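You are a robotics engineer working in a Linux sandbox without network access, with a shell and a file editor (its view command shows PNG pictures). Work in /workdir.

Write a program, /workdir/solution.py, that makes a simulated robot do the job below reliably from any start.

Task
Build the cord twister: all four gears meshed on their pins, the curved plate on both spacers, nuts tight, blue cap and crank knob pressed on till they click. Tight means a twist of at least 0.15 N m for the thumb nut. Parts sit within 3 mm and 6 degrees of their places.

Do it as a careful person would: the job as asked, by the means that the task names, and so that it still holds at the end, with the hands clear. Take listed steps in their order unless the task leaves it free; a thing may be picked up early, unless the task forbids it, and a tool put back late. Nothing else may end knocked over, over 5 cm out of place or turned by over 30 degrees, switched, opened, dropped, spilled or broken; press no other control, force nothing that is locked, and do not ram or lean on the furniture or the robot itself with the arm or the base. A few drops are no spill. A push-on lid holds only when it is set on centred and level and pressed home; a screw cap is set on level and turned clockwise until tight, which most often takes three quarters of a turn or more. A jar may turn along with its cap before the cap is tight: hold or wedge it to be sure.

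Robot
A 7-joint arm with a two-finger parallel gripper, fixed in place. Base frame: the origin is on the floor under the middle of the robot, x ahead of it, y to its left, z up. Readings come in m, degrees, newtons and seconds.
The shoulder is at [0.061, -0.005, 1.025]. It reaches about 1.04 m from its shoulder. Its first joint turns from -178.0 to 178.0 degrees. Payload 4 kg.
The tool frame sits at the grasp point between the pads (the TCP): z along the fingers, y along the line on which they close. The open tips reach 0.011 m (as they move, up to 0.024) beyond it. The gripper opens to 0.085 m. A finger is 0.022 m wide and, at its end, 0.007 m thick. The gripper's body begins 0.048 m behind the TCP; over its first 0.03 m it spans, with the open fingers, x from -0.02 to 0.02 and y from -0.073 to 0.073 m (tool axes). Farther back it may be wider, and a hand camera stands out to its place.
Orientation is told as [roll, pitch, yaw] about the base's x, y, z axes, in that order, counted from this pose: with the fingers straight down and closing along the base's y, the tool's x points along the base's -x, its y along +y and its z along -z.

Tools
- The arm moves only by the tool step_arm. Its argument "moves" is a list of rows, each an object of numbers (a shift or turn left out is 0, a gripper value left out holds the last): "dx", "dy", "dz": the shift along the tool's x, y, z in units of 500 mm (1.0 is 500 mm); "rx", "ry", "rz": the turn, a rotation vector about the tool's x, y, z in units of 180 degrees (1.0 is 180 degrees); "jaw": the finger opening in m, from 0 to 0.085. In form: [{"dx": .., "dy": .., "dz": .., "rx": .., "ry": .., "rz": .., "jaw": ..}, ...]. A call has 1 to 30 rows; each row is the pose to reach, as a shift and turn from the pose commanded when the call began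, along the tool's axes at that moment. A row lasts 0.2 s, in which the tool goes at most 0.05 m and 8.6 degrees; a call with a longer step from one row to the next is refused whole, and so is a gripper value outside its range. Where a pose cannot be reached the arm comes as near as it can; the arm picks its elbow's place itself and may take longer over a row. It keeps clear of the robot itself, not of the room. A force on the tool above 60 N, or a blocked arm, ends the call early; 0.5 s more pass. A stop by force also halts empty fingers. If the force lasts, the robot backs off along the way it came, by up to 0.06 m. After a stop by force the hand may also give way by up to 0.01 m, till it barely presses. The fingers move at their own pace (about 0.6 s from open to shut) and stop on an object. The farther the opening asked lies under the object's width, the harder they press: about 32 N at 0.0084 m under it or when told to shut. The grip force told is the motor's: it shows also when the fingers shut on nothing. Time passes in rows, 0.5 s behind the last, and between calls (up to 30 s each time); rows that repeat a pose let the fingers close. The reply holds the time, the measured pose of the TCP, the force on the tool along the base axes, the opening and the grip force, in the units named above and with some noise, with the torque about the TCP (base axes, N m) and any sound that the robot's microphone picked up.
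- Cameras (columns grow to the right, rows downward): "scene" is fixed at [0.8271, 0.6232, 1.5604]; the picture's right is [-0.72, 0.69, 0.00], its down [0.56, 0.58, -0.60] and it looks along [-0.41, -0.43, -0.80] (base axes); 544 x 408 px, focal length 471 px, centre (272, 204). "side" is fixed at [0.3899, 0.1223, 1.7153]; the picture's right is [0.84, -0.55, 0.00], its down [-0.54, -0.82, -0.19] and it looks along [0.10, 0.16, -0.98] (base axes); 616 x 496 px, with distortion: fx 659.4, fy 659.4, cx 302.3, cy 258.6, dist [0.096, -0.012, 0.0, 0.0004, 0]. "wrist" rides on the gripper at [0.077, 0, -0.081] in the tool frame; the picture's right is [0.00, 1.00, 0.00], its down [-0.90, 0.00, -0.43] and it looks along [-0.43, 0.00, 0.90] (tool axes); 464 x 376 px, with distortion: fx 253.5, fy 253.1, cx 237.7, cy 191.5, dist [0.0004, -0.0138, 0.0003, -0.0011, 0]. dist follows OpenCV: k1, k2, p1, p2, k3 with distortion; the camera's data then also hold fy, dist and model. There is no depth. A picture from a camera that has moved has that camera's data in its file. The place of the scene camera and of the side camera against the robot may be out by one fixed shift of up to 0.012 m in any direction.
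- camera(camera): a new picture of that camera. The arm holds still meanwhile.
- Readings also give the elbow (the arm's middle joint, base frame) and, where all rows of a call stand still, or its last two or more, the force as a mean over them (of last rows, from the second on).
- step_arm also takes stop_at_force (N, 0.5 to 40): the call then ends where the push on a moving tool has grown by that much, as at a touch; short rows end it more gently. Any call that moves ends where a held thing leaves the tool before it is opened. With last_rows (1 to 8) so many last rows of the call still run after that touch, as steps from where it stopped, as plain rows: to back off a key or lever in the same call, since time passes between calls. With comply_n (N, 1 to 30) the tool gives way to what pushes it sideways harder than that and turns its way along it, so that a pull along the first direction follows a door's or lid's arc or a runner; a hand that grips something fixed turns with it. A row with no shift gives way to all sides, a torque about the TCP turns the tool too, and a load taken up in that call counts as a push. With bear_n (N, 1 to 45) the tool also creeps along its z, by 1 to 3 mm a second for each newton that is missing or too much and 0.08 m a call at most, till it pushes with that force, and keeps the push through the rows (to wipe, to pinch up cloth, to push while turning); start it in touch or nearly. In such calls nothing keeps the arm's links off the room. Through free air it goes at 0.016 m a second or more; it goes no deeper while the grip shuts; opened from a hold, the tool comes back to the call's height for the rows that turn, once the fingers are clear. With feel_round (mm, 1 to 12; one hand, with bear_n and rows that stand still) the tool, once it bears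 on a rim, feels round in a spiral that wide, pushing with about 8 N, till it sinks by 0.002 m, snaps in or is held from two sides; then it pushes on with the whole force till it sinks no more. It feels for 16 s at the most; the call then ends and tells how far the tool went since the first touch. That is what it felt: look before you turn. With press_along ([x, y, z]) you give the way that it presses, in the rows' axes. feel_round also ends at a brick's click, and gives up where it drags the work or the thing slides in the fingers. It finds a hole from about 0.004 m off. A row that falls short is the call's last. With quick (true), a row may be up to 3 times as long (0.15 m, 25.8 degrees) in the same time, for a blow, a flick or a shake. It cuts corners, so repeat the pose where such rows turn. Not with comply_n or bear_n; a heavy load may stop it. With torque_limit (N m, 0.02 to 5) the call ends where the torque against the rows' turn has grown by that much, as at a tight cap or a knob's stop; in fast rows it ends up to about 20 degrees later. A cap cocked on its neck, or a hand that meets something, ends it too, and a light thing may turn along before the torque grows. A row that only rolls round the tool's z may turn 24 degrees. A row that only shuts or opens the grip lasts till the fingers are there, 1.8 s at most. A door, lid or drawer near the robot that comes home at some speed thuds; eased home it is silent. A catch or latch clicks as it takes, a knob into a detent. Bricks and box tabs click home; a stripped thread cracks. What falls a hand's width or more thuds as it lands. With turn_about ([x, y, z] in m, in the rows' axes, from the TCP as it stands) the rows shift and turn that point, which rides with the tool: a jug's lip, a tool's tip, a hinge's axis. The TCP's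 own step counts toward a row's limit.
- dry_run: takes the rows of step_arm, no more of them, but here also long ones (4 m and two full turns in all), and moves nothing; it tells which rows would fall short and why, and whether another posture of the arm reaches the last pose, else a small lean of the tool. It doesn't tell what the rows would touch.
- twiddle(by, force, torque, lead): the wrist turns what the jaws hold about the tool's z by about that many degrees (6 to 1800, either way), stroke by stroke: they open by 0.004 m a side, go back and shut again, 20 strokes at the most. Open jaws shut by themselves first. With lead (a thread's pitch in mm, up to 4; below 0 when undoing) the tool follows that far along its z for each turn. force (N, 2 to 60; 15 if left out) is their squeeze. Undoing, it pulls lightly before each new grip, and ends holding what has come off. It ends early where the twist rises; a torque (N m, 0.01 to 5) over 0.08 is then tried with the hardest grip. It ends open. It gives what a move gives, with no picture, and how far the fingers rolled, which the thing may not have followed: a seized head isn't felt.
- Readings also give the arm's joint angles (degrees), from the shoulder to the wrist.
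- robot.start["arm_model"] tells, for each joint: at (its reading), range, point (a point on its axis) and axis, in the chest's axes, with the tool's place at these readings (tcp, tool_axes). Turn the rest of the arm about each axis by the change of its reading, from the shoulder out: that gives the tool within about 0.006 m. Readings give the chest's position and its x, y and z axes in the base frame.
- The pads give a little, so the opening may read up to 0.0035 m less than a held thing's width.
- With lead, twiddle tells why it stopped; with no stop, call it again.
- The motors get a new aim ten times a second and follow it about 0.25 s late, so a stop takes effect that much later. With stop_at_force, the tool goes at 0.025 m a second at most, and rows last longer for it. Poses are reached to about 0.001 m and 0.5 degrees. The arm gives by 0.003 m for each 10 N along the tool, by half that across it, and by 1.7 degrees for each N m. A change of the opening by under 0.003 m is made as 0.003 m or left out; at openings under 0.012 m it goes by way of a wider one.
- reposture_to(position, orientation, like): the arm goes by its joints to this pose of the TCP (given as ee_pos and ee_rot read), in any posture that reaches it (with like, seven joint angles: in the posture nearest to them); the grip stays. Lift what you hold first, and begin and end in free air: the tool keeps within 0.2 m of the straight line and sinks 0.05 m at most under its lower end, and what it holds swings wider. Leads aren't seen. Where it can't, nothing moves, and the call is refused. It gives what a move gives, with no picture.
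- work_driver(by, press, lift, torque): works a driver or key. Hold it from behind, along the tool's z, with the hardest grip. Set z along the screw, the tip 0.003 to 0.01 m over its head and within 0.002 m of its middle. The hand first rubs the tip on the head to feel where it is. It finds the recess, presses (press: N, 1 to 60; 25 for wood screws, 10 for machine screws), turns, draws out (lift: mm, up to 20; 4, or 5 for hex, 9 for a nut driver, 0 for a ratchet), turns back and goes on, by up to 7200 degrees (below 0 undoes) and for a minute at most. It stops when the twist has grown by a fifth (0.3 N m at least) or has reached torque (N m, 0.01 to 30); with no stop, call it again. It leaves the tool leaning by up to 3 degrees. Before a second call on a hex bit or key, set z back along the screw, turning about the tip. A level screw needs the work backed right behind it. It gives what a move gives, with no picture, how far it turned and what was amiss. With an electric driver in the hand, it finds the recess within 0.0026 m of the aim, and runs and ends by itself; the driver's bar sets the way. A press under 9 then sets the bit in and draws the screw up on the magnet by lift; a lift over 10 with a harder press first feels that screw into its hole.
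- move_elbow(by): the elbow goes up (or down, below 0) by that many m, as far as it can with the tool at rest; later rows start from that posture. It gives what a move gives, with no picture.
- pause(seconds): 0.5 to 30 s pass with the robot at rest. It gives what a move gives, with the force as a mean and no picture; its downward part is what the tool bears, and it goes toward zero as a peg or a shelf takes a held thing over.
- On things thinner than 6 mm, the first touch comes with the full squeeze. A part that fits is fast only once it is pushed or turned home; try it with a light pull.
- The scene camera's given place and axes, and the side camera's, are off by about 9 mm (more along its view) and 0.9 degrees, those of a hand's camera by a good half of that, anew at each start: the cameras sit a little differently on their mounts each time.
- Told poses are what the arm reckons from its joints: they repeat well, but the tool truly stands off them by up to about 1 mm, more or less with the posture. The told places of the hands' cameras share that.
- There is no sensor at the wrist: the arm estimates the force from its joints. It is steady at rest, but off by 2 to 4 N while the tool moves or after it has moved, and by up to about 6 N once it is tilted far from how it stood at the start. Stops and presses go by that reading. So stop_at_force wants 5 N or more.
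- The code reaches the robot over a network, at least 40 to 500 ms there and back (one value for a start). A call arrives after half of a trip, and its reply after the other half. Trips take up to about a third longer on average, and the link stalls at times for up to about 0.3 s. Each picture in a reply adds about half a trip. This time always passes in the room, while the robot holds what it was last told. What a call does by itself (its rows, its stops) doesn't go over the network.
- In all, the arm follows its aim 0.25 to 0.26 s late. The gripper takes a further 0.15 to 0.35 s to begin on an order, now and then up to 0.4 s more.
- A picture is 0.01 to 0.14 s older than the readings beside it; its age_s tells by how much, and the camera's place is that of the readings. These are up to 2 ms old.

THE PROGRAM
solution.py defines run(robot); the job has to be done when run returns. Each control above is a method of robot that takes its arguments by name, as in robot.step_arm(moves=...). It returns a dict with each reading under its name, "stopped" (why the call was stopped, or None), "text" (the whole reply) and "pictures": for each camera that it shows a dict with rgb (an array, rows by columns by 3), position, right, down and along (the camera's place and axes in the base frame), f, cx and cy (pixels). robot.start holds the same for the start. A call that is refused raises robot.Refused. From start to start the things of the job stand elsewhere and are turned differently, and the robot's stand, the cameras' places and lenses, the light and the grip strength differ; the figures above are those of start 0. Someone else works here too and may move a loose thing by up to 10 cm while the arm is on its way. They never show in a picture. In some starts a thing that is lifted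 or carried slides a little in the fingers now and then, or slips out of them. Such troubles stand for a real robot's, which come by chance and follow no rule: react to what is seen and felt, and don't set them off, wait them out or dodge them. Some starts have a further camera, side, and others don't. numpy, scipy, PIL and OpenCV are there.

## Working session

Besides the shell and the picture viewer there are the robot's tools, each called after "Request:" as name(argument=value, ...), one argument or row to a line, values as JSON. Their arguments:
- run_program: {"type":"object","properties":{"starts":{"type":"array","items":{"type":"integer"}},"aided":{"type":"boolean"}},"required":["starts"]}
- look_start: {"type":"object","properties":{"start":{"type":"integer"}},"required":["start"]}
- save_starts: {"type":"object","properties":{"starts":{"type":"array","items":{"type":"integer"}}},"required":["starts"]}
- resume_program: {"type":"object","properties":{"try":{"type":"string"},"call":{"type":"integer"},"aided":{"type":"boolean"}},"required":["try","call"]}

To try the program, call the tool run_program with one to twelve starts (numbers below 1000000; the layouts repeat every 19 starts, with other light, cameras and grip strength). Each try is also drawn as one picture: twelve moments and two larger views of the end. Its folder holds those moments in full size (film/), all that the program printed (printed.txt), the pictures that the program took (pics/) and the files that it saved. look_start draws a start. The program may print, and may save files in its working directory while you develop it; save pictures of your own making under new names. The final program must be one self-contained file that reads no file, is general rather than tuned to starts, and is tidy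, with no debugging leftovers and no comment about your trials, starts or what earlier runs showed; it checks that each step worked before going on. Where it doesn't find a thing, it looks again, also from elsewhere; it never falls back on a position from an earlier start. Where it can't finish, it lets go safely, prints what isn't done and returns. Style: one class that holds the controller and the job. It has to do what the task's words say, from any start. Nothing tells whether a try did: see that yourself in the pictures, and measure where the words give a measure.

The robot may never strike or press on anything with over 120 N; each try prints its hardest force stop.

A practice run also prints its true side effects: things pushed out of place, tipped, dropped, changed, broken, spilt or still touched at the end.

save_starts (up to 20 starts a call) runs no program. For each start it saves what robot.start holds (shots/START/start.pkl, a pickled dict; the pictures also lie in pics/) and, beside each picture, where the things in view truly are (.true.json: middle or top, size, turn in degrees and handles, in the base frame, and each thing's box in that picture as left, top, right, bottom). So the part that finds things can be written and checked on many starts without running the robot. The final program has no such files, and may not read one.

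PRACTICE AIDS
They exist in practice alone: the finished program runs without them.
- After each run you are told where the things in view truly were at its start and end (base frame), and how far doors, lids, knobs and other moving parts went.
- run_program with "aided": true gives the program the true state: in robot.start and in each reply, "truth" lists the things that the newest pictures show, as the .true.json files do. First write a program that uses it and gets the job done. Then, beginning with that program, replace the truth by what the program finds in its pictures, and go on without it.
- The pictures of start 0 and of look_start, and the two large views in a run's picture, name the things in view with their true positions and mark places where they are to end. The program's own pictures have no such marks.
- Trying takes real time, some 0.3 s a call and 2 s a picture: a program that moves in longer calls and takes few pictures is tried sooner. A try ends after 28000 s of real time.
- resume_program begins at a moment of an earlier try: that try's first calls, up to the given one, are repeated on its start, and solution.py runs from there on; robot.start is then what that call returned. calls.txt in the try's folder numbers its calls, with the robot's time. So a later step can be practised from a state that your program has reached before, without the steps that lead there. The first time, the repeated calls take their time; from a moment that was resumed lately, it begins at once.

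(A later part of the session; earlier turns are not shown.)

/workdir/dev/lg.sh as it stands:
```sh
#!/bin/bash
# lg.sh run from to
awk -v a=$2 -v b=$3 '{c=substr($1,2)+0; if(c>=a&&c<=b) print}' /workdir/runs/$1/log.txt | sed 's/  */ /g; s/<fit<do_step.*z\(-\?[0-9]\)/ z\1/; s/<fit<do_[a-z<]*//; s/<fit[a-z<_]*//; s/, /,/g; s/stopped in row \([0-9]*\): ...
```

```bash
cd /workdir; cat src/x_job.py | sed -n 520,890p
```

```text
        self.forget(part)
        self.note(Record(kind=part.kind, pose=move.target))

    def pick(self, part, move):
        part_kind, goal = part.kind, self.reach_for(part, move)
        self.set_jaw(0)
        if abs(self.opening - move.width) > 4 * MM:
            self.set_jaw(max(move.width + move.gap, self.opening + 6 * MM))
            raise RuntimeError(f"the fingers missed the {part_kind.name}")
        along = (inverse(goal) @ self.tcp)[:3, 3] * [1, 0, 1]
        self.held = Record(kind=part_kind, width=move.width, origin=part.pose,
                           hold=frame(-along) @ inverse(move.grasp))
        self.forget(part)
        self.go(shifted(self.tcp, 15 * MM * UP), stride=5 * MM)

    def check_hold(self, *views):
        """Fits the held part to pictures, for it may have turned or slid in the fingers.  They
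        tell little along their line of sight, so slides are tried one way at a time.  Returns
        how far the part is from where it was thought to be."""
        held, part_kind, hand = self.held, self.held.kind, views[-1].hand
        views = [Record(**{**vars(covered(view, self.built()[1:])), "pose": views[-1].pose})
                 for view in views]
        pivot, before = hand @ frame((tip_reach(held.width) - 6 * MM) * UP), hand @ held.hold
        spins = {RED_GEAR.name: (0, -3, 3, -6, 6), HOOK_GEAR.name: (0, -7, 7)}
        pose, score = max((refine_pose(views, part_kind, before @ spin(a),
                                       (0.5, 0.5, 0.3, 1.5, 1.5, 2), solids=part_kind.rough,
                                       pivot=pivot)
                           for a in spins.get(part_kind.name, [0])), key=lambda fit: fit[1])
        fits, across = [(pose, score)], pivot[:3, 1]
        level = unit(np.cross(UP, across))
        pivot = frame(pivot[:3, 3], np.c_[level, across, np.cross(level, across)])
        slides = ([((x, 0, 0), (2, 0.5, 0.2)) for x in (-3, 0, 3)]
                  + [((0, 0, drop), (0.2, 0.5, 2)) for drop in (3, 6)])
        for (slide, sigma), tip in product(slides, (0, -10, 10)):
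            start = nudged(pivot, [*slide, 0, tip, 0]) @ inverse(pivot) @ pose
            slid, score = refine_pose(views, part_kind, start, (*sigma, 1, 6, 1),
                                      (5, 3.5, 2.5, 2, 1.5, 1.5), part_kind.rough, pivot)
            fits.append((slid, score - 0.05 - 9 * farthest(part_kind, pose, slid)))
        self.last_hold = fits
        pose = max(fits, key=lambda fit: fit[1])[0]
        held.hold = inverse(hand) @ pose
        return farthest(part_kind, before, pose)

    def aim(self, place, height=0.0):
        """The tool's pose that has the held part so many millimetres over a place."""
        return shifted(place, height * MM * UP) @ inverse(self.held.hold)

    def gap(self, place):
        """How many millimetres the held part is over a place."""
        return ((self.tcp @ self.held.hold)[2, 3] - place[2, 3]) / MM

    def release(self):
        """Opens the fingers and lifts them off.  Returns the part as it was held last."""
        part, self.held = Record(kind=self.held.kind, pose=self.tcp @ self.held.hold), None
        self.set_jaw(self.opening + RELEASE_GAP + MM)
        return part

    def set_down(self, target):
        self.travel(self.aim(target, 25))
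        self.check_hold(self.look())
        self.go_freely(self.aim(target, 8), stride=10 * MM)
        self.go(self.aim(target, -0.5), stride=2 * MM, settle=1, stop_at_force=6)
        self.note(self.release())
        self.go(shifted(self.tcp, 30 * MM * UP), stride=10 * MM)

    def set_aside(self):
        """Puts the held part on a free spot of the felt."""
        self.rise(0.1)
        held, relief = self.held, self.relief()
        room = make_room(self.table, relief, self.shoulder)
        part = Record(kind=held.kind, pose=self.tcp @ held.hold)
        spots = free_spots(self.table, self.board, relief, held.kind)
        choices = []
        for tilt in held.kind.rests if spots else ():
            targets, costs = resting_targets(part, tilt, spots, room)
            costs = costs + hand_cost(targets @ inverse(held.hold),
                                      finger_points(held.width + RELEASE_GAP), room)
            choices.append((costs.min(), targets[costs.argmin()]))
        cost, target = min(choices, key=lambda choice: choice[0], default=(np.inf, None))
        self.set_down(target if np.isfinite(cost) else held.origin)

    # ------------------------------------------------------------ fitting

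    def place_for(self, slot, turned):
        """The held part's seat as it is known now, turned about its own axis."""
        return self.base @ seat_of(self.held.kind, slot, self.phase) @ spin(turned)

    def wiggle(self, reach, push, angle):
        """Presses the held part down lightly while it goes to and fro over its pin."""
        along = np.tile([0.5, 1, 0.5, -0.5, -1, -0.5], 5)[:27]
        across = np.interp(np.arange(27), [0, 6, 20, 26], [0, 0.7, -0.7, 0])
        steps = reach * np.c_[along, across, np.zeros(27)] @ turn([0, 0, angle]).T - push * UP
        self.shift(*steps, -push * UP, -push * UP)

    def check_base(self, view):
        if not (self.refit([view]) or self.refit([view], slack=4)):
            raise RuntimeError("the base isn't where it was")

    def dip(self, place):
        """Lowers the held part a little way at a place.  Tells whether it went on."""
        entry = ENTRY[self.held.kind.name]
        self.go_freely(self.aim(place, entry + 2), stride=10 * MM, settle=1)
        self.go_freely(self.aim(place, entry - 3.7), settle=1)
        return self.gap(place) < entry - 1.9

    def feel_for_pin(self, place, attempt):
        """The place, if the held part goes onto its pin there, if need be with a wiggle."""
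        if not self.dip(place):
            self.wiggle(2.2 + attempt, 0, 60 * attempt)
        return place if self.gap(place) < ENTRY[self.held.kind.name] - 1.9 else None

    def feel_for_hole(self, place, attempt):
        """The place where the held knob's peg goes in, or None.  It is lifted from dip to dip,
        for rubbing would turn the gear; the dips lie along the camera's line of sight."""
        axes = turn([0, 0, heading(self.tcp[:3, :3] @ SIGHT_LINE)])
        for along in (-0.5, -2, 1, -3.5, 2.5):
            spot = shifted(place, axes @ [along, (0, 1, -1)[attempt], 0] * MM)
            if self.dip(spot):
                return spot
            self.shift((0, 0, 6), (0, 0, 6))
        return None

    def start_on(self, slot, turned):
        """Brings the held part over its pin and a little way onto it.  Returns its seat."""
        part_kind = self.held.kind
        entry = ENTRY[part_kind.name]
        feel = self.feel_for_hole if part_kind is KNOB else self.feel_for_pin
        self.travel(self.aim(self.place_for(slot, turned), entry + 42))
        earlier = [self.look()]
        self.check_base(*earlier)
        self.go_freely(self.aim(self.place_for(slot, turned), entry + 9), stride=20 * MM)
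        for attempt in range(3):
            view = self.look()
            slide, earlier = self.check_hold(*earlier, view), []
            if slide > 4 * MM and part_kind.name in FASTENED and self.attempt < 2:
                raise RuntimeError(f"the {part_kind.name} slid in the fingers")
            self.check_base(view)
            place = self.place_for(slot, turned)
            found = feel(place, attempt)
            if found is not None:
                return found
            self.go_freely(self.aim(place, entry + 14), stride=10 * MM)
            self.go_freely(self.aim(place, entry + 9 + 3 * attempt))
        raise RuntimeError(f"the {part_kind.name} didn't find its place")

    def lower(self, place):
        """Slides the held part down its pin, past steps and other gears' teeth."""
        part_kind, gap = self.held.kind, np.inf
        for attempt, twist in enumerate((9, -9, 18, 4, -4, 13, -13)):
            self.go(self.aim(place, -0.5), stride=4 * MM, settle=1, stop_at_force=6)
            before, gap = gap, self.gap(place)
            if gap < 1.5 or max(before, gap) < 3:
                return
            if part_kind is HOOK_GEAR and gap > 7:
                self.go_freely(self.aim(place, gap + 1.5))
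                self.go_freely(self.aim(place @ spin(twist), gap + 1.5))
                self.go(self.aim(place @ spin(twist), gap - 2.5), settle=1)
                if self.gap(place) < gap - 1.2:
                    place = place @ spin(twist)
            else:
                self.wiggle(min(1.8 + 0.3 * attempt, 2.7), 1.5, 70 * attempt)
        raise RuntimeError(f"the {part_kind.name} didn't go down")

    def rest_nut(self, place):
        """Lowers the held nut till the thread bears it, and not the stud's tip."""
        wiggles = 0
        for _ in range(6):
            before = self.gap(place)
            self.shift((0, 0, -1), (0, 0, -1))
            if self.gap(place) > before - 0.4:
                if before < 6 + wiggles:
                    break
                self.wiggle(2, 0, 70 * wiggles)
                wiggles += 1

    def press(self, place):
        """Pushes the held part down step by step, till it clicks or the push is firm."""
        rest = self.reply["force"][2]
        self.go(self.aim(place, 2), stride=2 * MM, settle=1, stop_at_force=6)
        for _ in range(14):
            push, gap = self.reply["force"][2] - rest, self.gap(place)
            if self.clicked or push > 22 or gap < -2:
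                return
            if push > 9 and gap > 4:
                raise RuntimeError(f"the {self.held.kind.name} didn't go on")
            self.shift((0, 0, -1.5), (0, 0, -1.5))

    def over(self, place, height, opening):
        """The easiest pose with the fingers straight down, their tips so high over a place."""
        easy = heading(place[:3, 3] - self.shoulder) + 180
        poses = np.array([frame(place[:3, 3] + (height + tip_reach(opening)) * UP,
                                tool_axes(easy + yaw)) for yaw in (0, 30, -30, 60, -60, 90, -90)])
        room = self.room()
        return poses[np.argmin(np.minimum(hand_cost(poses, finger_points(opening), room), 9))]

    def press_from_above(self, part_kind, place):
        """Presses a part home with the shut fingers."""
        goal = self.over(place, part_kind.top + 12 * MM, 0)
        self.travel(goal, 0)
        self.go(shifted(goal, -30 * MM * UP), stride=2 * MM, stop_at_force=30)
        self.go(shifted(goal, 20 * MM * UP), stride=15 * MM)

    def seen_in(self, views, part):
        """The fit of a part on its pin to the views, with its offset from its seat."""
        others = [other for other in self.built()[1:] if other.kind is not part.kind]
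        views = [covered(view, others) for view in views]
        pose, score = max((fit_part(views, part.kind, shifted(self.seat(part), height * MM * UP),
                                    (1, 1, 2, 4, 4, 10)) for height in (0, 2, 4, 6, 8)),
                          key=lambda fit: fit[1])
        return Record(kind=part.kind, pose=pose, score=score,
                      offset=(inverse(self.seat(part)) @ pose)[:3, 3] / MM)

    def height_on_pin(self, part, least, leans=(38, 28)):
        """How many millimetres a part is over its seat; infinite if none of the looks shows it
        on its pin with at least this score."""
        for lean in leans:
            views = self.close_views(apply(self.seat(part), part.kind.top / 2 * UP), lean)
            self.refit(views)
            seen = self.seen_in(views, part)
            if seen.score > least and np.hypot(*seen.offset[:2]) < 3:
                return seen.offset[2]
        return np.inf

    def inspect(self, *kinds):
        """Checks that the parts of these kinds are still on their pins.  Those that no look
        shows there go back on the list of steps."""
        missing = [part for part in self.fitted if is_among(part.kind, kinds)]
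        for lean in (38, 25, 12):
            views = self.close_views(apply(self.base, 20 * MM * UP), lean)
            self.refit(views)
            missing = [part for part in missing if self.seen_in(views, part).score < 0.36]
            if not missing:
                return
        self.fitted = [part for part in self.fitted if not is_among(part, missing)]
        self.todo = missing + self.todo
        raise RuntimeError(f"the {missing[0].kind.name} is no longer on its pin")

    def tighten(self, nut, height):
        """Runs a nut down its stud from this height.  Tells whether the wrist felt it tight."""
        place = self.seat(nut)
        goal = self.over(place, (np.clip(height, 0, 6.5) + 2.5) * MM, NUT.width)
        self.travel(shifted(goal, 30 * MM * UP), NUT.width + 10 * MM)
        self.refit([self.look()])
        goal = shifted(goal, (self.seat(nut) - place)[:3, 3])
        self.go(goal, stride=10 * MM, settle=1, stop_at_force=8)
        if self.miss(goal) > 3 * MM:
            raise RuntimeError("the fingers met something beside the thumb nut")
        for _ in range(4):
            self.read(self.robot.twiddle(by=1800, force=15, torque=NUT_TORQUE, lead=1.0))
            tight = "rose to the torque" in self.reply["text"]
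            if tight or self.tcp[2, 3] < place[2, 3] + tip_reach(NUT.width) + MM:
                break
        self.go(shifted(self.tcp, 30 * MM * UP), stride=10 * MM)
        return tight

    def fit(self, step):
        """Brings one part to its seat, by way of the felt if it has to be taken anew."""
        part_kind, slot = step.kind, step.slot
        for _ in range(6):
            if part_kind is PLATE and self.attempt:
                if not any(map(self.is_on_base, self.likely(PLATE))):
                    self.inspect(HOOK_GEAR)
            part, move = self.choose(part_kind, slot)
            if move.way == "drag":
                self.drag(part, move)
                continue
            self.pick(part, move)
            if move.way == "fit":
                break
            self.set_down(move.target)
        else:
            raise RuntimeError(f"the {part_kind.name} couldn't be set upright")
        turned = heading((inverse(self.place_for(slot, 0)) @ move.target)[:3, 0])
        place = self.start_on(slot, turned)
        if part_kind is NUT:
            self.rest_nut(place)
        elif part_kind is CAP or part_kind is KNOB:
            self.press(place)
        else:
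            self.lower(place)
        part = self.release()
        self.go(shifted(self.tcp, 30 * MM * UP), stride=10 * MM)
        if part_kind is RED_GEAR:
            self.phase = heading((inverse(self.base) @ part.pose)[:3, 0])
        self.fitted.append(step)

    def finish(self, part):
        """Checks that a part is on its pin, makes it fast, and checks that it sits."""
        fastened, tight = part.kind.name in FASTENED, False
        for _ in range(5):
            fast = fastened and (tight if part.kind is NUT else self.clicked)
            height = self.height_on_pin(part, 0.25 if fast else 0.4)
            if fast == fastened and height < (2 if part.kind is NUT else 3):
                return
            if height == np.inf or not fastened:
                self.fitted.pop()
                raise RuntimeError(f"the {part.kind.name} doesn't sit on its place")
            if part.kind is NUT:
                tight = self.tighten(part, height)
            else:
                self.press_from_above(part.kind, self.seat(part))
        raise RuntimeError(f"the {part.kind.name} didn't get fast")

    def adopt(self, part):
        """Counts a part as put on if it has come to rest on its pin after all."""
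        limit = ENTRY[part.kind.name] - 2 if part.kind.name in FASTENED else 2.5
        if part.kind is not RED_GEAR and self.height_on_pin(part, 0.47, [38]) < limit:
            self.fitted.append(part)
            self.loose = [other for other in self.loose if not overlap(self.built()[-1], other)]

    def do_step(self, step, again):
        """Puts a part on its pin, unless it is there already, and makes it fast."""
        if again:
            self.recover()
        if again and not is_among(step, self.fitted):
            self.adopt(step)
        if not is_among(step, self.fitted):
            self.fit(step)
        self.finish(step)

    def work(self):
        again = False
        while self.todo:
            step = self.todo[0]
            self.attempt = step.failures
            try:
                self.do_step(step, again)
                self.todo, self.clicked, again = self.todo[1:], False, False
            except self.troubles as trouble:
                print(f"{step.kind.name}: {trouble}")
                step.failures, again = step.failures + 1, True
            if step.failures == ATTEMPTS:
                raise RuntimeError(f"the {step.kind.name} couldn't be fitted")

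    def recover(self):
        if self.held:
            self.set_aside()
        self.rise(0.1)
        self.survey()

    def withdraw(self):
        """Sets down what is held and takes the hand clear."""
        for _ in range(0 if self.heights is None else 4):
            try:
                if self.held:
                    self.set_aside()
                self.rise(0.16)
                return
            except self.troubles as trouble:
                print(f"withdrawing: {trouble}")

    def build(self):
        try:
            self.find_the_work()
            self.work()
            self.inspect(RED_GEAR, HOOK_GEAR, PLATE, NUT, CAP, KNOB)
            print("The cord twister is built.")
        except self.troubles as trouble:
            names = ", ".join(step.kind.name for step in self.todo)
            print(f"Not done, as {trouble}. Still to be fitted: {names}.")
        self.withdraw()


def run(robot):
    TwisterBuilder(robot).build()
```

```bash
cd /workdir; cat src/h_relief.py src/j_plan.py
```

```text
# ---------------------------------------------------------------- heights from two pictures

def stereo_points(a, b, low, high):
    """Points between two heights that both views show."""
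    between = b.pose[:3, 3] - a.pose[:3, 3]
    across = unit(between)
    along = unit(across * across[2] - UP)
    axes = np.c_[across, np.cross(along, across), along]
    focal, size = 230.0, 500
    scale = focal * np.linalg.norm(between)
    ahead = unit(a.pose[:3, 2] + b.pose[:3, 2] + 2 * a.hand[:3, 2]) @ axes
    middle = focal * ahead[:2] / ahead[2]
    eye = a.pose[2, 3]
    least = int(scale / (eye - low)) - 8
    count = 16 * int(np.ceil((scale / max(eye - high, 0.09) + 8 - least) / 16))
    columns, rows = np.meshgrid(*[np.arange(size)] * 2)
    u, v = columns - size / 2 + middle[0], rows - size / 2 + middle[1]
    images, valid = [], []
    for view, shift in ((a, least / 2), (b, -least / 2)):
        rays = np.dstack([u + shift, v, np.full_like(u, focal)])
        uv = pixels(view, rays @ axes.T @ view.pose[:3, :3])
        valid.append(cv2.erode(in_sight(view, uv).astype(np.uint8), disc(1)) > 0)
        images.append(np.log(sample(cv2.GaussianBlur(view.rgb, (0, 0), 0.6), uv) + 20))
    if (valid[0] & valid[1]).sum() < 1000:
        return np.zeros((0, 3))
    images[1] += np.median((images[0] - images[1])[valid[0] & valid[1]], axis=0)
    noise = np.random.default_rng(0).integers(0, 255, (2, size, size, 3))
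    images = [np.pad(np.where(seen[..., None], np.clip((image - 3) * 97, 0, 255), fill)
                     .astype(np.uint8), ((0, 0), (count, 0), (0, 0)))
              for image, seen, fill in zip(images, valid, noise)]
    matcher = cv2.StereoSGBM_create(
        0, count, 5, P1=900, P2=6000, disp12MaxDiff=1, preFilterCap=31, uniquenessRatio=8,
        speckleWindowSize=80, speckleRange=1, mode=cv2.STEREO_SGBM_MODE_HH)
    offset = matcher.compute(*images)[:, count:] / 16
    inner = [cv2.erode(seen.astype(np.uint8), disc(3)) > 0 for seen in valid]
    match = np.clip(np.round(columns - offset).astype(int), 0, size - 1)
    good = (offset > 0.5) & inner[0] & inner[1][rows, match]
    rays = np.dstack([u + least / 2, v, np.full_like(u, focal)])[good]
    points = rays / focal * (scale / (offset[good] + least))[:, None] @ axes.T + a.pose[:3, 3]
    return points[(points[:, 2] > low) & (points[:, 2] < high)]


def table_level(points):
    """The height at which the table, the board and the base's top all have points."""
    edges = np.arange(points[:, 2].min() - 0.04, points[:, 2].max() + 0.04, 0.5 * MM)
    counts = ndimage.gaussian_filter1d(np.histogram(points[:, 2], edges)[0].astype(float), 2.5)
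    middles = edges[:-1] + 0.25 * MM
    support = sum(np.sqrt(np.interp(middles + step, middles, counts))
                  for step in (0, BOARD_HEIGHT, BOARD_HEIGHT + BASE_HEIGHT))
    return middles[support.argmax()]


# ---------------------------------------------------------------- maps of the table

CELL = 2 * MM
MAP_CORNER = np.array([-0.50, -0.26])
MAP_SIZE = np.array([500, 300])
MAP_GRID = np.stack(np.meshgrid(*[MAP_CORNER[i] + CELL * np.arange(MAP_SIZE[i]) for i in (0, 1)],
                                [0.0]), -1)[:, :, 0]


def cells_of(points):
    """Rows and columns of the map's cells under points that are given in the map's frame."""
    i = np.clip(np.round((points[..., :2] - MAP_CORNER) / CELL).astype(int), 0, MAP_SIZE - 1)
    return i[..., 1], i[..., 0]


def height_map(points):
    """The highest point over each cell, or nan."""
    heights = np.full(MAP_SIZE[::-1], np.nan, np.float32)
    np.fmax.at(heights, cells_of(points), points[:, 2])
    return heights


def stereo_map(a, b, table):
    points = stereo_points(a, b, table[2, 3] - 0.05, table[2, 3] + 0.15)
    return height_map(apply(inverse(table), points))


def median_map(layers):
    """The median of the layers that have a value."""
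    layers = np.sort(layers, axis=0)
    count = np.isfinite(layers).sum(0)
    middle = np.take_along_axis(layers, np.array([np.maximum(count - 1, 0) // 2, count // 2]), 0)
    return middle.mean(0)


def merged_heights(layers):
    """One map from several.  Near the table's edge the floor misleads, so two must agree; behind
    the board things overhang, so the highest counts."""
    middle, highest = median_map(layers), np.fmax.reduce(layers)
    agreeing = (np.abs(layers - middle) < 4 * MM).sum(0)
    middle = np.where((highest > 60 * MM) & (MAP_GRID[..., 1] > 0.125), highest, middle)
    return np.where((agreeing < 2) & (MAP_GRID[..., 1] < -0.09), np.nan, middle)


def find_rectangle(filled, size, yaws):
    """The pose, in the map's frame, of the rectangle that stands out best in a map of shares."""
    ring = size + 30 * MM
    share = size.prod() / ring.prod()
    span = np.arange(-0.45, 0.45, CELL)
    grid = np.stack(np.meshgrid(span, span, [0.0]), -1)[:, :, 0]
    best = (None, 0.0)
    for yaw in yaws:
        spots = grid @ turn([0, 0, yaw]).T
        plan = sample(np.float32(filled), (spots[..., :2] - MAP_CORNER) / CELL, cv2.BORDER_CONSTANT)
        on = box_mean(plan, size, CELL)
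        score = on - (box_mean(plan, ring, CELL) - share * on) / (1 - share)
        at = np.unravel_index(score.argmax(), score.shape)
        if score[at] > best[1]:
            best = frame(spots[at], turn([0, 0, yaw])), score[at]
    return best


def find_base(heights, table):
    """The base's pose, but for half a turn, and a score."""
    top = BOARD_HEIGHT + BASE_HEIGHT
    filled = np.abs(heights - top) < 7 * MM
    pose, score = find_rectangle(filled, BASE_SIZE, range(0, 180, 2))
    if pose is None:
        return None, 0.0
    on_it = (np.abs(apply(inverse(pose), MAP_GRID)[..., :2]) < BASE_SIZE / 2).all(-1)
    return table @ shifted(pose, np.median(heights[on_it & filled]) * UP), score


def calibrate(alike, turned, base):
    """Fits the camera's place on the hand and the base's pose together.

    The views alike were taken with one attitude of the hand, the turned ones with others.
    Returns the camera's place, the base's pose and the share of edges found in the worst view.
    """
    def fit(views, solids, pose, values, reaches):
        def layout(x):
            mount, placed = nudged(MOUNT, x[:6]), nudged(pose, x[6:])
            return [(view, solids, inverse(view.hand @ mount) @ placed) for view in views]

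        sigma = [5, 5, 5, 0.7, 0.7, 0.7, 10, 10, 10, 0.3, 0.3, 3]
        return fit_edges(layout, values, sigma, reaches, np.zeros(12))

    first, _ = fit(alike, BASE_SLAB, base, np.zeros(12), (10, 8, 6, 4, 3, 2))
    carry = base[:3, :3].T @ (alike[0].hand @ MOUNT)[:3, :3]
    offsets = np.array(list(product(range(-12, 13, 4), range(-12, 13, 4), (0, -11, 11))))
    trials = []
    for offset in sorted(offsets, key=lambda offset: np.linalg.norm(offset * [1, 1, 0.4])):
        start = first + np.r_[offset, 0, 0, 0, carry @ offset, 0, 0, 0]
        trials.append(fit(alike + turned, BASE_SLAB, base, start, (8, 6, 4, 3, 2)))
        if np.nanmin(trials[-1][1]) > 0.5:
            break
    values, _ = max(trials, key=lambda trial: np.nanmean(trial[1]))
    base, values[6:] = nudged(base, values[6:]), 0
    fits = []
    for pose in (base, base @ spin(180)):
        x, shares = fit(alike + turned, BASE_SOLIDS, pose, values, (3, 2, 2, 1.5, 1.5))
        fits.append((nudged(MOUNT, x[:6]), nudged(pose, x[6:]), np.nanmin(shares)))
    return max(fits, key=lambda found: found[2])


def find_board(views, heights, table):
    """The pose of the board's underside."""
    pose, _ = find_rectangle(heights > BOARD_HEIGHT / 2, BOARD_SIZE, np.arange(-12, 12.1, 1))
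    pose = table @ pose
    values, _ = fit_edges(
        lambda x: [(view, BOARD_SLAB, inverse(view.pose) @ nudged(pose, x)) for view in views],
        np.zeros(6), [3, 3, 0.01, 0.001, 0.001, 1], (8, 7, 6, 5, 4, 3, 2, 2))
    return nudged(pose, values)


def within(pose, size, points, margin=0.0):
    """Which points lie over a rectangle that has this pose."""
    return (np.abs(apply(inverse(pose), points)[..., :2]) < size / 2 + margin).all(-1)


def colours_at(views, points):
    """The colours that each view shows at a grid of points; nan where it doesn't see them."""
    layers = []
    for view in views:
        uv = project(view, points)
        layers.append(np.where(in_sight(view, uv)[..., None], sample(view.rgb, uv), np.nan))
    return np.array(layers, np.float32)


def felt_colours(colours, felt):
    """The felt's colour in each column of the map, as the light may be uneven."""
    felt = felt & np.isfinite(colours[..., 0])
    weights = ndimage.gaussian_filter1d(np.float32(felt.sum(0)), 20)
    sums = ndimage.gaussian_filter1d(np.where(felt[..., None], colours, 0).sum(0), 20, axis=0)
    known = np.flatnonzero(weights >= 0.05 * weights.max())
    nearest = known[np.abs(np.arange(len(weights))[:, None] - known).argmin(1)]
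    return np.float32((sums[nearest] + 170e-6) / (weights[nearest, None] + 1e-6))


# ---------------------------------------------------------------- room for the hand

def relief_of(table, parts, under=None):
    """The heights of the parts' skins, over those of another map."""
    heights = np.zeros(MAP_SIZE[::-1], np.float32) if under is None else under.copy()
    for part in parts:
        points = apply(inverse(table) @ part.pose, part.kind.skin)
        np.maximum.at(heights, cells_of(points), points[:, 2])
    return heights


def ground_of(table, board, base):
    """The heights of the table, the board and the base's top."""
    points = apply(table, MAP_GRID)
    heights = np.where(within(board, BOARD_SIZE, points), BOARD_HEIGHT, 0)
    return np.float32(np.where(within(base, BASE_SIZE, points), base[2, 3] - table[2, 3], heights))


def clutter_of(heights, known):
    """What was measured over and above the known things.  Behind the board, all that wasn't
    seen counts as tall."""
    over = (heights > cv2.dilate(known, disc(3)) + 5 * MM).astype(np.uint8)
    over = cv2.morphologyEx(over, cv2.MORPH_OPEN, np.ones((3, 3), np.uint8), anchor=(1, 1))
    _, labels, stats, _ = cv2.connectedComponentsWithStats(over)
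    over &= (stats[:, cv2.CC_STAT_AREA] > 30)[labels]
    unseen = (np.isnan(heights) & (MAP_GRID[..., 1] > 0.15)).astype(np.uint8)
    unseen = cv2.morphologyEx(unseen, cv2.MORPH_OPEN, disc(4))
    measured = cv2.medianBlur(np.nan_to_num(heights), 3)
    return np.float32(np.where(unseen, 0.09, np.where(over, measured, 0)))


def relief_points(relief, middle, floor):
    """Points within the things that stand higher than floor, round a point of the map."""
    near = (np.linalg.norm((MAP_GRID - middle)[..., :2], axis=2) < 0.1) & (relief > floor)
    return np.vstack([MAP_GRID[near] + (floor + share * (relief[near, None] - floor)) * UP
                      for share in (0.25, 0.5, 0.75, 1)])


def make_room(table, relief, shoulder, margin=1):
    """The relief, widened for the fingers, for their comfort and for the bulk behind them."""
    return Record(to_map=inverse(table), shoulder=shoulder, bare=relief,
                  tight=cv2.dilate(relief, disc(margin)), loose=cv2.dilate(relief, disc(3)),
                  wide=cv2.dilate(relief, disc(6)))


def finger_points(opening, blocks=5):
    """Points along the edges of the fingers."""
    points = []
    for index, (half, outline) in enumerate(finger_blocks(opening)[:blocks]):
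        corners = cv2.convexHull(np.float32(outline))[:, 0]
        if index > 2:
            corners = cv2.approxPolyDP(corners, 1.0, True)[:, 0]
        ring = [a + t * (b - a) for a, b in zip(corners, np.roll(corners, -1, 0))
                for t in np.linspace(0, 1, int(np.linalg.norm(b - a) / 7) + 1, endpoint=False)]
        points += [(x, side * y, z) for x in np.linspace(-half, half, 5 if index == 0 else 3)
                   for y, z in ring for side in (-1, 1)]
    return np.array(points) * MM


def bulk_points():
    """Points on the gripper's body, the wrist and the camera."""
    body = [radius * direction(a) + z * UP for a in range(0, 360, 24)
            for radius, z in ((24, -50), (39, -68), (40, -95), (45, -130), (48, -180), (48, -240),
                              (50, -300))]
    camera = [MOUNT[:3, 3] / MM + (x, y, z) for x in (-30, -10, 10, 25) for y in (-26, -9, 9, 26)
              for z in (8, -18, -45)]
    return np.array(body + camera) * MM


BULK = bulk_points()


def headroom(poses, points, to_map, *reliefs):
    """For each relief and pose, how far the lowest of the points is over the relief."""
    gaps = []
    for batch in np.array_split(np.float32(to_map @ poses), len(poses) // 100 + 1):
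        spots = np.float32(points) @ batch[:, :3, :3].transpose(0, 2, 1) + batch[:, None, :3, 3]
        cells = cells_of(spots)
        gaps.append([(spots[..., 2] - relief[cells]).min(1) for relief in reliefs])
    return np.hstack(gaps)


def lean_of(poses):
    return np.degrees(np.arccos(np.clip(-poses[..., 2, 2], -1, 1)))


def hand_cost(poses, fingers, room):
    """How awkward each tool pose is; infinite where the hand has no room or can't get there."""
    tight, loose = headroom(poses, fingers, room.to_map, room.tight, room.loose)
    bulk, = headroom(poses, BULK, room.to_map, room.wide)
    cost = np.full(len(poses), np.inf)
    free = (tight > 1.2 * MM) & (bulk > 5 * MM)
    if free.any():
        strain, _ = postures(poses[free], room.shoulder)
        cost[free] = np.where(strain < 1, strain, np.inf)
    return (cost + (lean_of(poses) / 55) ** 2 + 0.4 * (loose < 0)
            + np.clip(0.3 - tight / (8 * MM), 0, 1) + np.clip(0.6 - bulk / (30 * MM), 0, 1))


# ---------------------------------------------------------------- choosing a grasp

def side_grasps(part_kind):
    """Ways to hold a part across its axis, closing along y: poses of the tool, and costs."""
    low, high = part_kind.grip
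    line = np.c_[np.zeros((40, 2)), np.linspace(low, high, 40)]
    tip = tip_reach(part_kind.width)
    corners = finger_points(part_kind.width, 2)
    floor = low if part_kind.teeth in (10, 24) else -np.inf
    poses, costs = [], []
    leans = (0, 10, 20, 30, 37, 45, 53, 60, 75, 90, 105, 120, 135, 150)
    for lean in np.unique(np.outer((-1, 1), leans)):
        axes = tool_axes(0, lean)
        for x in np.arange(-7.5, 8, 2.5) * MM:
            for z in np.arange(low - (6.5 if part_kind is NUT else 1.5) * MM, high, 1.25 * MM):
                pose = frame([x, 0, z] - tip * axes[:, 2], axes)
                across, _, ahead = apply(inverse(pose), line).T
                on_pad = (np.abs(across) < 9.5 * MM) & (ahead < tip - MM)
                length = on_pad.mean() * (high - low)
                if length > 2.5 * MM and apply(pose, corners)[:, 2].min() > floor:
                    poses.append(pose)
                    costs.append(7 * MM / min(length, 14 * MM)
                                 + (across[on_pad].mean() / (10 * MM)) ** 2
                                 + (4 * MM / (tip - ahead[on_pad].mean())) ** 2 / 4)
    return np.array(poses), np.array(costs)


def cross_grasps(heights, width, depths, leans, cost):
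    """Ways to hold a lying part from above, at these heights on its axis, with the fingertips
    so many millimetres beyond the axis."""
    ways = list(product(heights, depths, leans, (-1, 1)))
    poses = [frame(height * UP, tool_axes(0, side * lean))
             @ frame((depth * MM - tip_reach(width)) * UP) for height, depth, lean, side in ways]
    return np.array(poses), np.array([cost + 0.35 * (max(depths) - way[1]) for way in ways])


def end_grasps(part_kind):
    """Ways to hold a lying part by its two ends, even askew."""
    length, faces = part_kind.top, (1.5, 3.5) if part_kind is KNOB else 2.5
    poses, costs = [], []
    for skew, x, depth, flip in product((0, -8, 8, -16, 16), range(-6, 7), (4, 6), (0, 180)):
        pose = (frame(length / 2 * UP, turn([90, 0, 0]) @ tool_axes(flip + skew))
                @ frame([x * MM, 0, depth * MM - tip_reach(length)]))
        off = (np.abs(apply(inverse(pose), [0 * UP, length * UP])[:, 0]) / MM - faces).max()
        if off < 8:
            poses.append(pose)
            costs.append(2.5 + (max(off, 0) / 5) ** 2 + (skew / 20) ** 2 + 0.2 * (depth < 5))
    return np.array(poses), np.array(costs)


def grasp_family(poses, costs, places, width, gap):
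    """Each way of holding at each place, given with its cost; the fingers open by gap more."""
    return Record(poses=np.concatenate([place @ poses for place, _ in places]),
                  costs=np.concatenate([costs + cost for _, cost in places]),
                  style=np.tile(np.arange(len(poses)), len(places)), width=width, gap=gap)


def grasp_families(part):
    """The grasps that a part offers, as poses of the tool in the part's frame."""
    part_kind = part.kind
    poses, costs = side_grasps(part_kind)
    level = heading(part.pose[2, :2])
    places = [(spin(level + a), 0.0) for a in range(0, 360, 15)]
    if part_kind is PLATE:
        places = [(spin(a) @ frame([0, 52.8 * MM, 0]) @ spin(flip), 0.5 * (a != 0))
                  for a in np.arange(-3, 4) * 22.5 for flip in (0, 180)]
    if part_kind is KNOB:
        costs = costs + 0.5 * (poses[:, 2, 0] > 0)
    families = [grasp_family(poses, costs + extra, places, part_kind.width, gap)
                for gap, extra in ((11 * MM, 0.0), (6 * MM, 0.4))]
    if is_toppled(part):
        by_rim = cross_grasps([HOOK_RIM], HOOK_RIM_WIDTH, (8, 5), range(90, 181, 15), 1.2)
        families += [grasp_family(*by_rim, places, HOOK_RIM_WIDTH, gap * MM) for gap in (11, 6)]
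    if is_lying(part):
        places = [(spin(level + a), 0.0) for a in range(0, 360, 3)]
        heights = np.interp((0.15, 0.5), (0, 1), part_kind.grip)
        shallow = cross_grasps(heights, part_kind.width, (1, 2, 3), [90], 2.6)
        families += [grasp_family(*shallow, places, part_kind.width, 6 * MM),
                     grasp_family(*end_grasps(part_kind), places[::2], part_kind.top, 8 * MM)]
        if part_kind is KNOB:
            by_neck = cross_grasps([KNOB_NECK], KNOB_NECK_WIDTH, (4, 2), (90, 105, 120), 2.2)
            families.append(grasp_family(*by_neck, places, KNOB_NECK_WIDTH, 8 * MM))
    return families


def holding_points(family, gap):
    return np.r_[finger_points(family.width + gap), finger_points(family.width, 1)]


def best_move(part, families, targets, target_costs, room, steepest=62):
    """The best way to carry a part to one of the targets, which all have the same tilt."""
    best = None
    for family in families if np.isfinite(target_costs).any() else ():
        here, there = part.pose @ family.poses, targets[0] @ family.poses
        tips = finger_points(family.width, 1)
        lowest = (there[:, 2, :3] @ tips.T).min(1) + (room.to_map @ there)[:, 2, 3]
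        usable = np.flatnonzero((np.abs(here[:, 2, 1]) < 0.33) & (np.abs(there[:, 2, 1]) < 0.33)
                                & (lean_of(here) < 62) & (lean_of(there) < steepest)
                                & (lowest > BOARD_HEIGHT + MM))
        if not len(usable):
            continue
        costs = (family.costs[usable] + 2 * np.abs(here[usable, 2, 1])
                 + hand_cost(here[usable], holding_points(family, family.gap), room))
        bounds = costs + (lean_of(there[usable]) / 55) ** 2 + target_costs.min()
        fingers, tries = holding_points(family, RELEASE_GAP), np.zeros(len(family.style), int)
        for i in np.argsort(bounds):
            if bounds[i] >= (best.cost - 0.1 if best else np.inf) or tries.sum() > 150:
                break
            grasp, style = family.poses[usable[i]], family.style[usable[i]]
            if tries[style] < 2:
                tries[style] += 1
                totals = costs[i] + target_costs + hand_cost(targets @ grasp, fingers, room)
                if totals.min() < (best.cost if best else np.inf):
                    best = Record(cost=totals.min(), grasp=grasp, target=targets[totals.argmin()],
                                  width=family.width, gap=family.gap)
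    return best


def seat_targets(part_kind, place):
    """The turns in which a part may be put on its seat, with their costs."""
    step = 360 if part_kind is PLATE else 36 if part_kind is HOOK_GEAR else 10
    angles = np.arange(0, 360, step)
    costs = (wrap(angles) / 90) ** 4 if part_kind is RED_GEAR else 0.0 * angles
    return np.array([place @ spin(a) for a in angles]), costs


def free_spots(table, board, relief, part_kind):
    """Points on the felt with room round them for a part, and their costs."""
    radius = part_kind.top / 2 if part_kind is KNOB else min(part_kind.radius, 40 * MM)
    felt = within(board, BOARD_SIZE, apply(table, MAP_GRID), -radius - 6 * MM)
    room = cv2.distanceTransform(np.uint8(relief < BOARD_HEIGHT + MM), cv2.DIST_L2, 3) * CELL
    room = np.where(felt, np.minimum(room - radius, 45 * MM), 0)
    spots = []
    while room.max() > 12 * MM and len(spots) < 10:
        at = np.unravel_index(room.argmax(), room.shape)
        spots.append((apply(table, MAP_GRID[at] + BOARD_HEIGHT * UP), 1 - room[at] / (45 * MM)))
        room[np.linalg.norm(MAP_GRID - MAP_GRID[at], axis=2) < 25 * MM] = 0
    return spots


def resting_targets(part, tilt, spots, room, roll=0):
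    """Poses in which to set a part down at this tilt, rolled about its axis, with their costs."""
    axis = part.pose[:3, 2]
    level = swing(axis, turn(tilt * direction(heading(axis) + 90)) @ UP) @ part.pose[:3, :3]
    level = level @ turn([0, 0, roll])
    pose = resting(part.kind, np.zeros(3), level)
    pose = shifted(pose, apply(pose, part.kind.skin).mean(0) * [-1, -1, 0])
    turned = [spin(a) @ pose for a in range(0, 360, 20)]
    targets = np.array([shifted(pose, spot) for spot, _ in spots for pose in turned])
    gaps, = headroom(targets, part.kind.skin[::5], room.to_map, room.loose)
    costs = np.where(gaps > -MM, np.repeat([cost for _, cost in spots], len(turned)), np.inf)
    if 90 <= tilt < 180:
        costs += np.min([hand_cost(righting_grasps(part.kind, targets, lean),
                                   finger_points(part.kind.width + 11 * MM), room)
                         for lean in ((45,) if part.kind is KNOB else (55, -35))], 0)
    return targets, costs + 10 * (tilt == 180)


def righting_grasps(part_kind, poses, lean):
    """For each pose of a lying part, a tool pose that comes at it from the side of its top."""
    grasps = []
    for pose in poses:
        axes = tool_axes(heading(pose[:3, 2]) + 180 * (lean < 0), lean)
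        middle = apply(pose, part_kind.grip.mean() * UP)
        grasps.append(frame(middle - tip_reach(part_kind.width) * axes[:, 2], axes))
    return np.array(grasps)


def plan_move(part, place, room, spots, risk):
    """How to bring a part to its seat, which costs risk more, or else to where it can be taken
    better.  A toppled hook gear is set down aslant, from where it tips upright by itself."""
    twins = [part]
    if part.kind is SPACER and tilt_of(part.pose) > 50:
        twins.append(Record(kind=SPACER, pose=part.pose @ SPACER_FLIP))
    families = [grasp_families(twin) for twin in twins]

    def best_of(targets_for, steepest, way):
        moves = [(best_move(twin, family, *targets_for(twin), room, steepest), twin)
                 for twin, family in zip(twins, families)]
        moves = [Record(**vars(move), start=twin.pose, way=way) for move, twin in moves if move]
        return min(moves, key=lambda move: move.cost, default=None)

    steepest = 62 if part.kind is KNOB else 32
    seats, costs = seat_targets(part.kind, place)
    move = best_of(lambda twin: (seats, costs + risk), steepest, "fit")
    tilts = (30, HOOK_LYING) if is_toppled(part) else part.kind.rests
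    rolls = range(0, 360, 30) if tilt_of(part.pose) > 150 else [0]
    for tilt, roll in product(tilts, rolls) if spots else ():
        if not move or move.cost > 4:
            other = best_of(lambda twin: resting_targets(twin, tilt, spots, room, roll), 62,
                            "stage")
            move = other if not move or other and other.cost < move.cost - 1.5 else move
    return move


def slides_of(part, room, heights, drop):
    """Straight paths along which a part stays on the table, meets nothing, and is never more
    than drop over the ground; and for each, how far the part ends from other things."""
    paths = np.array([[shifted(part.pose, way * MM * direction(a))
                       for way in np.linspace(0, length, 6)]
                      for length in (15, 25, 40, 60) for a in range(0, 360, 15)])
    gaps, = headroom(paths[:, 1:].reshape(-1, 4, 4), part.kind.skin[::3], room.to_map, room.bare)
    ends = cells_of(room.to_map @ paths[:, -1] @ np.r_[part.kind.middle, 1])
    seen = cv2.blur(np.float32(heights > -5 * MM), (21, 21))[ends]
    good = ((gaps > -2.5 * MM) & (gaps < drop)).reshape(-1, 5).all(1) & (seen > 0.8)
    clear = cv2.distanceTransform(np.uint8(room.bare < BOARD_HEIGHT + MM), cv2.DIST_L2, 3) * CELL
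    return paths[good], clear[ends][good]


def path_costs(paths, grasps, opening, room):
    """For each path of a part and each grasp, how awkward the tool's worst pose on it is."""
    tools = (paths[:, :, None] @ grasps).reshape(-1, 4, 4)
    costs = hand_cost(tools, finger_points(opening), room) + 2 * np.abs(tools[:, 2, 1])
    return costs.reshape(*paths.shape[:2], len(grasps)).max(1)


def best_drag(part, paths, grasps, opening, room, end_costs):
    lengths = np.linalg.norm(paths[:, -1, :3, 3] - part.pose[:3, 3], axis=1)
    costs = path_costs(paths, grasps, opening, room) + (end_costs + lengths / (100 * MM))[:, None]
    if not np.isfinite(costs).any():
        return None
    path, way = np.unravel_index(costs.argmin(), costs.shape)
    return Record(cost=costs[path, way], grasp=grasps[way], start=part.pose,
                  target=paths[path, -1], width=opening, gap=0, way="drag")


def plan_drag(part, room, heights):
    """How to slide a lying part, under the half-open fingertips, to where it can be taken."""
    if not is_lying(part):
        return None
    width, level = part.kind.width, heading(part.pose[2, :2])

    def astride(opening, depth):
        ways, _ = cross_grasps([np.interp(0.3, (0, 1), part.kind.grip)], opening, [depth], [90], 0)
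        ways = np.concatenate([spin(level + a) @ ways for a in range(0, 360, 5)])
        return ways[lean_of(part.pose @ ways) < 35]

    paths, _ = slides_of(part, room, heights, 4.5 * MM)
    taking = path_costs(paths[:, -1:], astride(width, 3), width + 11 * MM, room).min(1)
    return best_drag(part, paths, astride(0.8 * width, -0.3 * width / MM), 0.8 * width, room,
                     2 * taking)


def plan_nudge(part, room, heights):
    """How to draw any part into the open, with the shut fingertips pressing on its top."""
    points = apply(part.pose, part.kind.skin[inside(part.kind.solids, part.kind.skin)])
    top = points[points[:, 2] > points[:, 2].max() - MM]
    top = top[np.linalg.norm(top - top.mean(0), axis=1).argmin()]
    tools = np.array([frame(top, tool_axes(yaw, lean)) @ frame(-(tip_reach(0) + MM) * UP)
                      for yaw in range(0, 360, 30) for lean in (0, 15)])
    paths, clear = slides_of(part, room, heights, BOARD_HEIGHT + BASE_HEIGHT)
    return best_drag(part, paths, inverse(part.pose) @ tools, 0, room,
                     np.maximum(3 - clear / (20 * MM), 0))
```

```bash
cd /workdir; ls runs | tail -14; cat dev/hl.sh; for s in 352 358 364 353; do echo "== $s"; cat runs/030_start$s/printed.txt | cut -c1-200 | head -30; done
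```

```text
029_start351
030_start352
030_start353
030_start354
030_start355
030_start357
030_start358
030_start359
030_start360
030_start361
030_start362
030_start363
030_start364
doc_start209
#!/bin/bash
/workdir/dev/lg.sh $1 $2 $3 ${4:-150} | grep -v ' \. \| gap [0-9-]*\.[0-9] \['
== 352
white hook gear: test drop of the white hook gear
white hook gear: test drop of the white hook gear
black spacer: test drop of the black spacer
black spacer: the black spacer isn't where it was
black spacer: the black spacer isn't where it was
black spacer: the black spacer isn't where it was
black spacer: no black spacer was found that can be taken
black spacer: no black spacer was found that can be taken
black spacer: the fingers missed the black spacer
black spacer: the fingers missed the black spacer
black spacer: the fingers missed the black spacer
black spacer: no black spacer was found that can be taken
Not done, as the black spacer couldn't be fitted. Still to be fitted: black spacer, curved plate, thumb nut, thumb nut, blue hub cap, crank knob.
== 358
big red gear: test drop of the big red gear
white hook gear: test drop of the white hook gear
white hook gear: no white hook gear was found that can be taken
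white hook gear: no white hook gear was found that can be taken
white hook gear: no white hook gear was found that can be taken
white hook gear: no white hook gear was found that can be taken
white hook gear: no white hook gear was found that can be taken
white hook gear: no white hook gear was found that can be taken
white hook gear: no white hook gear was found that can be taken
white hook gear: no white hook gear was found that can be taken
white hook gear: no white hook gear was found that can be taken
Not done, as the white hook gear couldn't be fitted. Still to be fitted: white hook gear, black spacer, black spacer, curved plate, thumb nut, thumb nut, blue hub cap, crank knob.
== 364
white hook gear: test drop of the white hook gear
black spacer: test drop of the black spacer
black spacer: test drop of the black spacer
black spacer: the black spacer isn't where it was
black spacer: the black spacer isn't where it was
thumb nut: test drop of the thumb nut
thumb nut: the thumb nut slipped out of the fingers
thumb nut: the thumb nut isn't where it was
blue hub cap: test drop of the blue hub cap
crank knob: test drop of the crank knob
crank knob: no crank knob was found that can be taken
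crank knob: no crank knob was found that can be taken
crank knob: no crank knob was found that can be taken
crank knob: no crank knob was found that can be taken
crank knob: no crank knob was found that can be taken
crank knob: no crank knob was found that can be taken
crank knob: no crank knob was found that can be taken
crank knob: no crank knob was found that can be taken
Not done, as the crank knob couldn't be fitted. Still to be fitted: crank knob.
== 353
white hook gear: test drop of the white hook gear
thumb nut: the thumb nut slipped out of the fingers
thumb nut: the thumb nut slipped out of the fingers
thumb nut: no thumb nut was found that can be taken
thumb nut: no thumb nut was found that can be taken
thumb nut: no thumb nut was found that can be taken
thumb nut: no thumb nut was found that can be taken
thumb nut: no thumb nut was found that can be taken
thumb nut: no thumb nut was found that can be taken
thumb nut: no thumb nut was found that can be taken
thumb nut: no thumb nut was found that can be taken
thumb nut: no thumb nut was found that can be taken
Not done, as the thumb nut couldn't be fitted. Still to be fitted: thumb nut, blue hub cap, crank knob.
```

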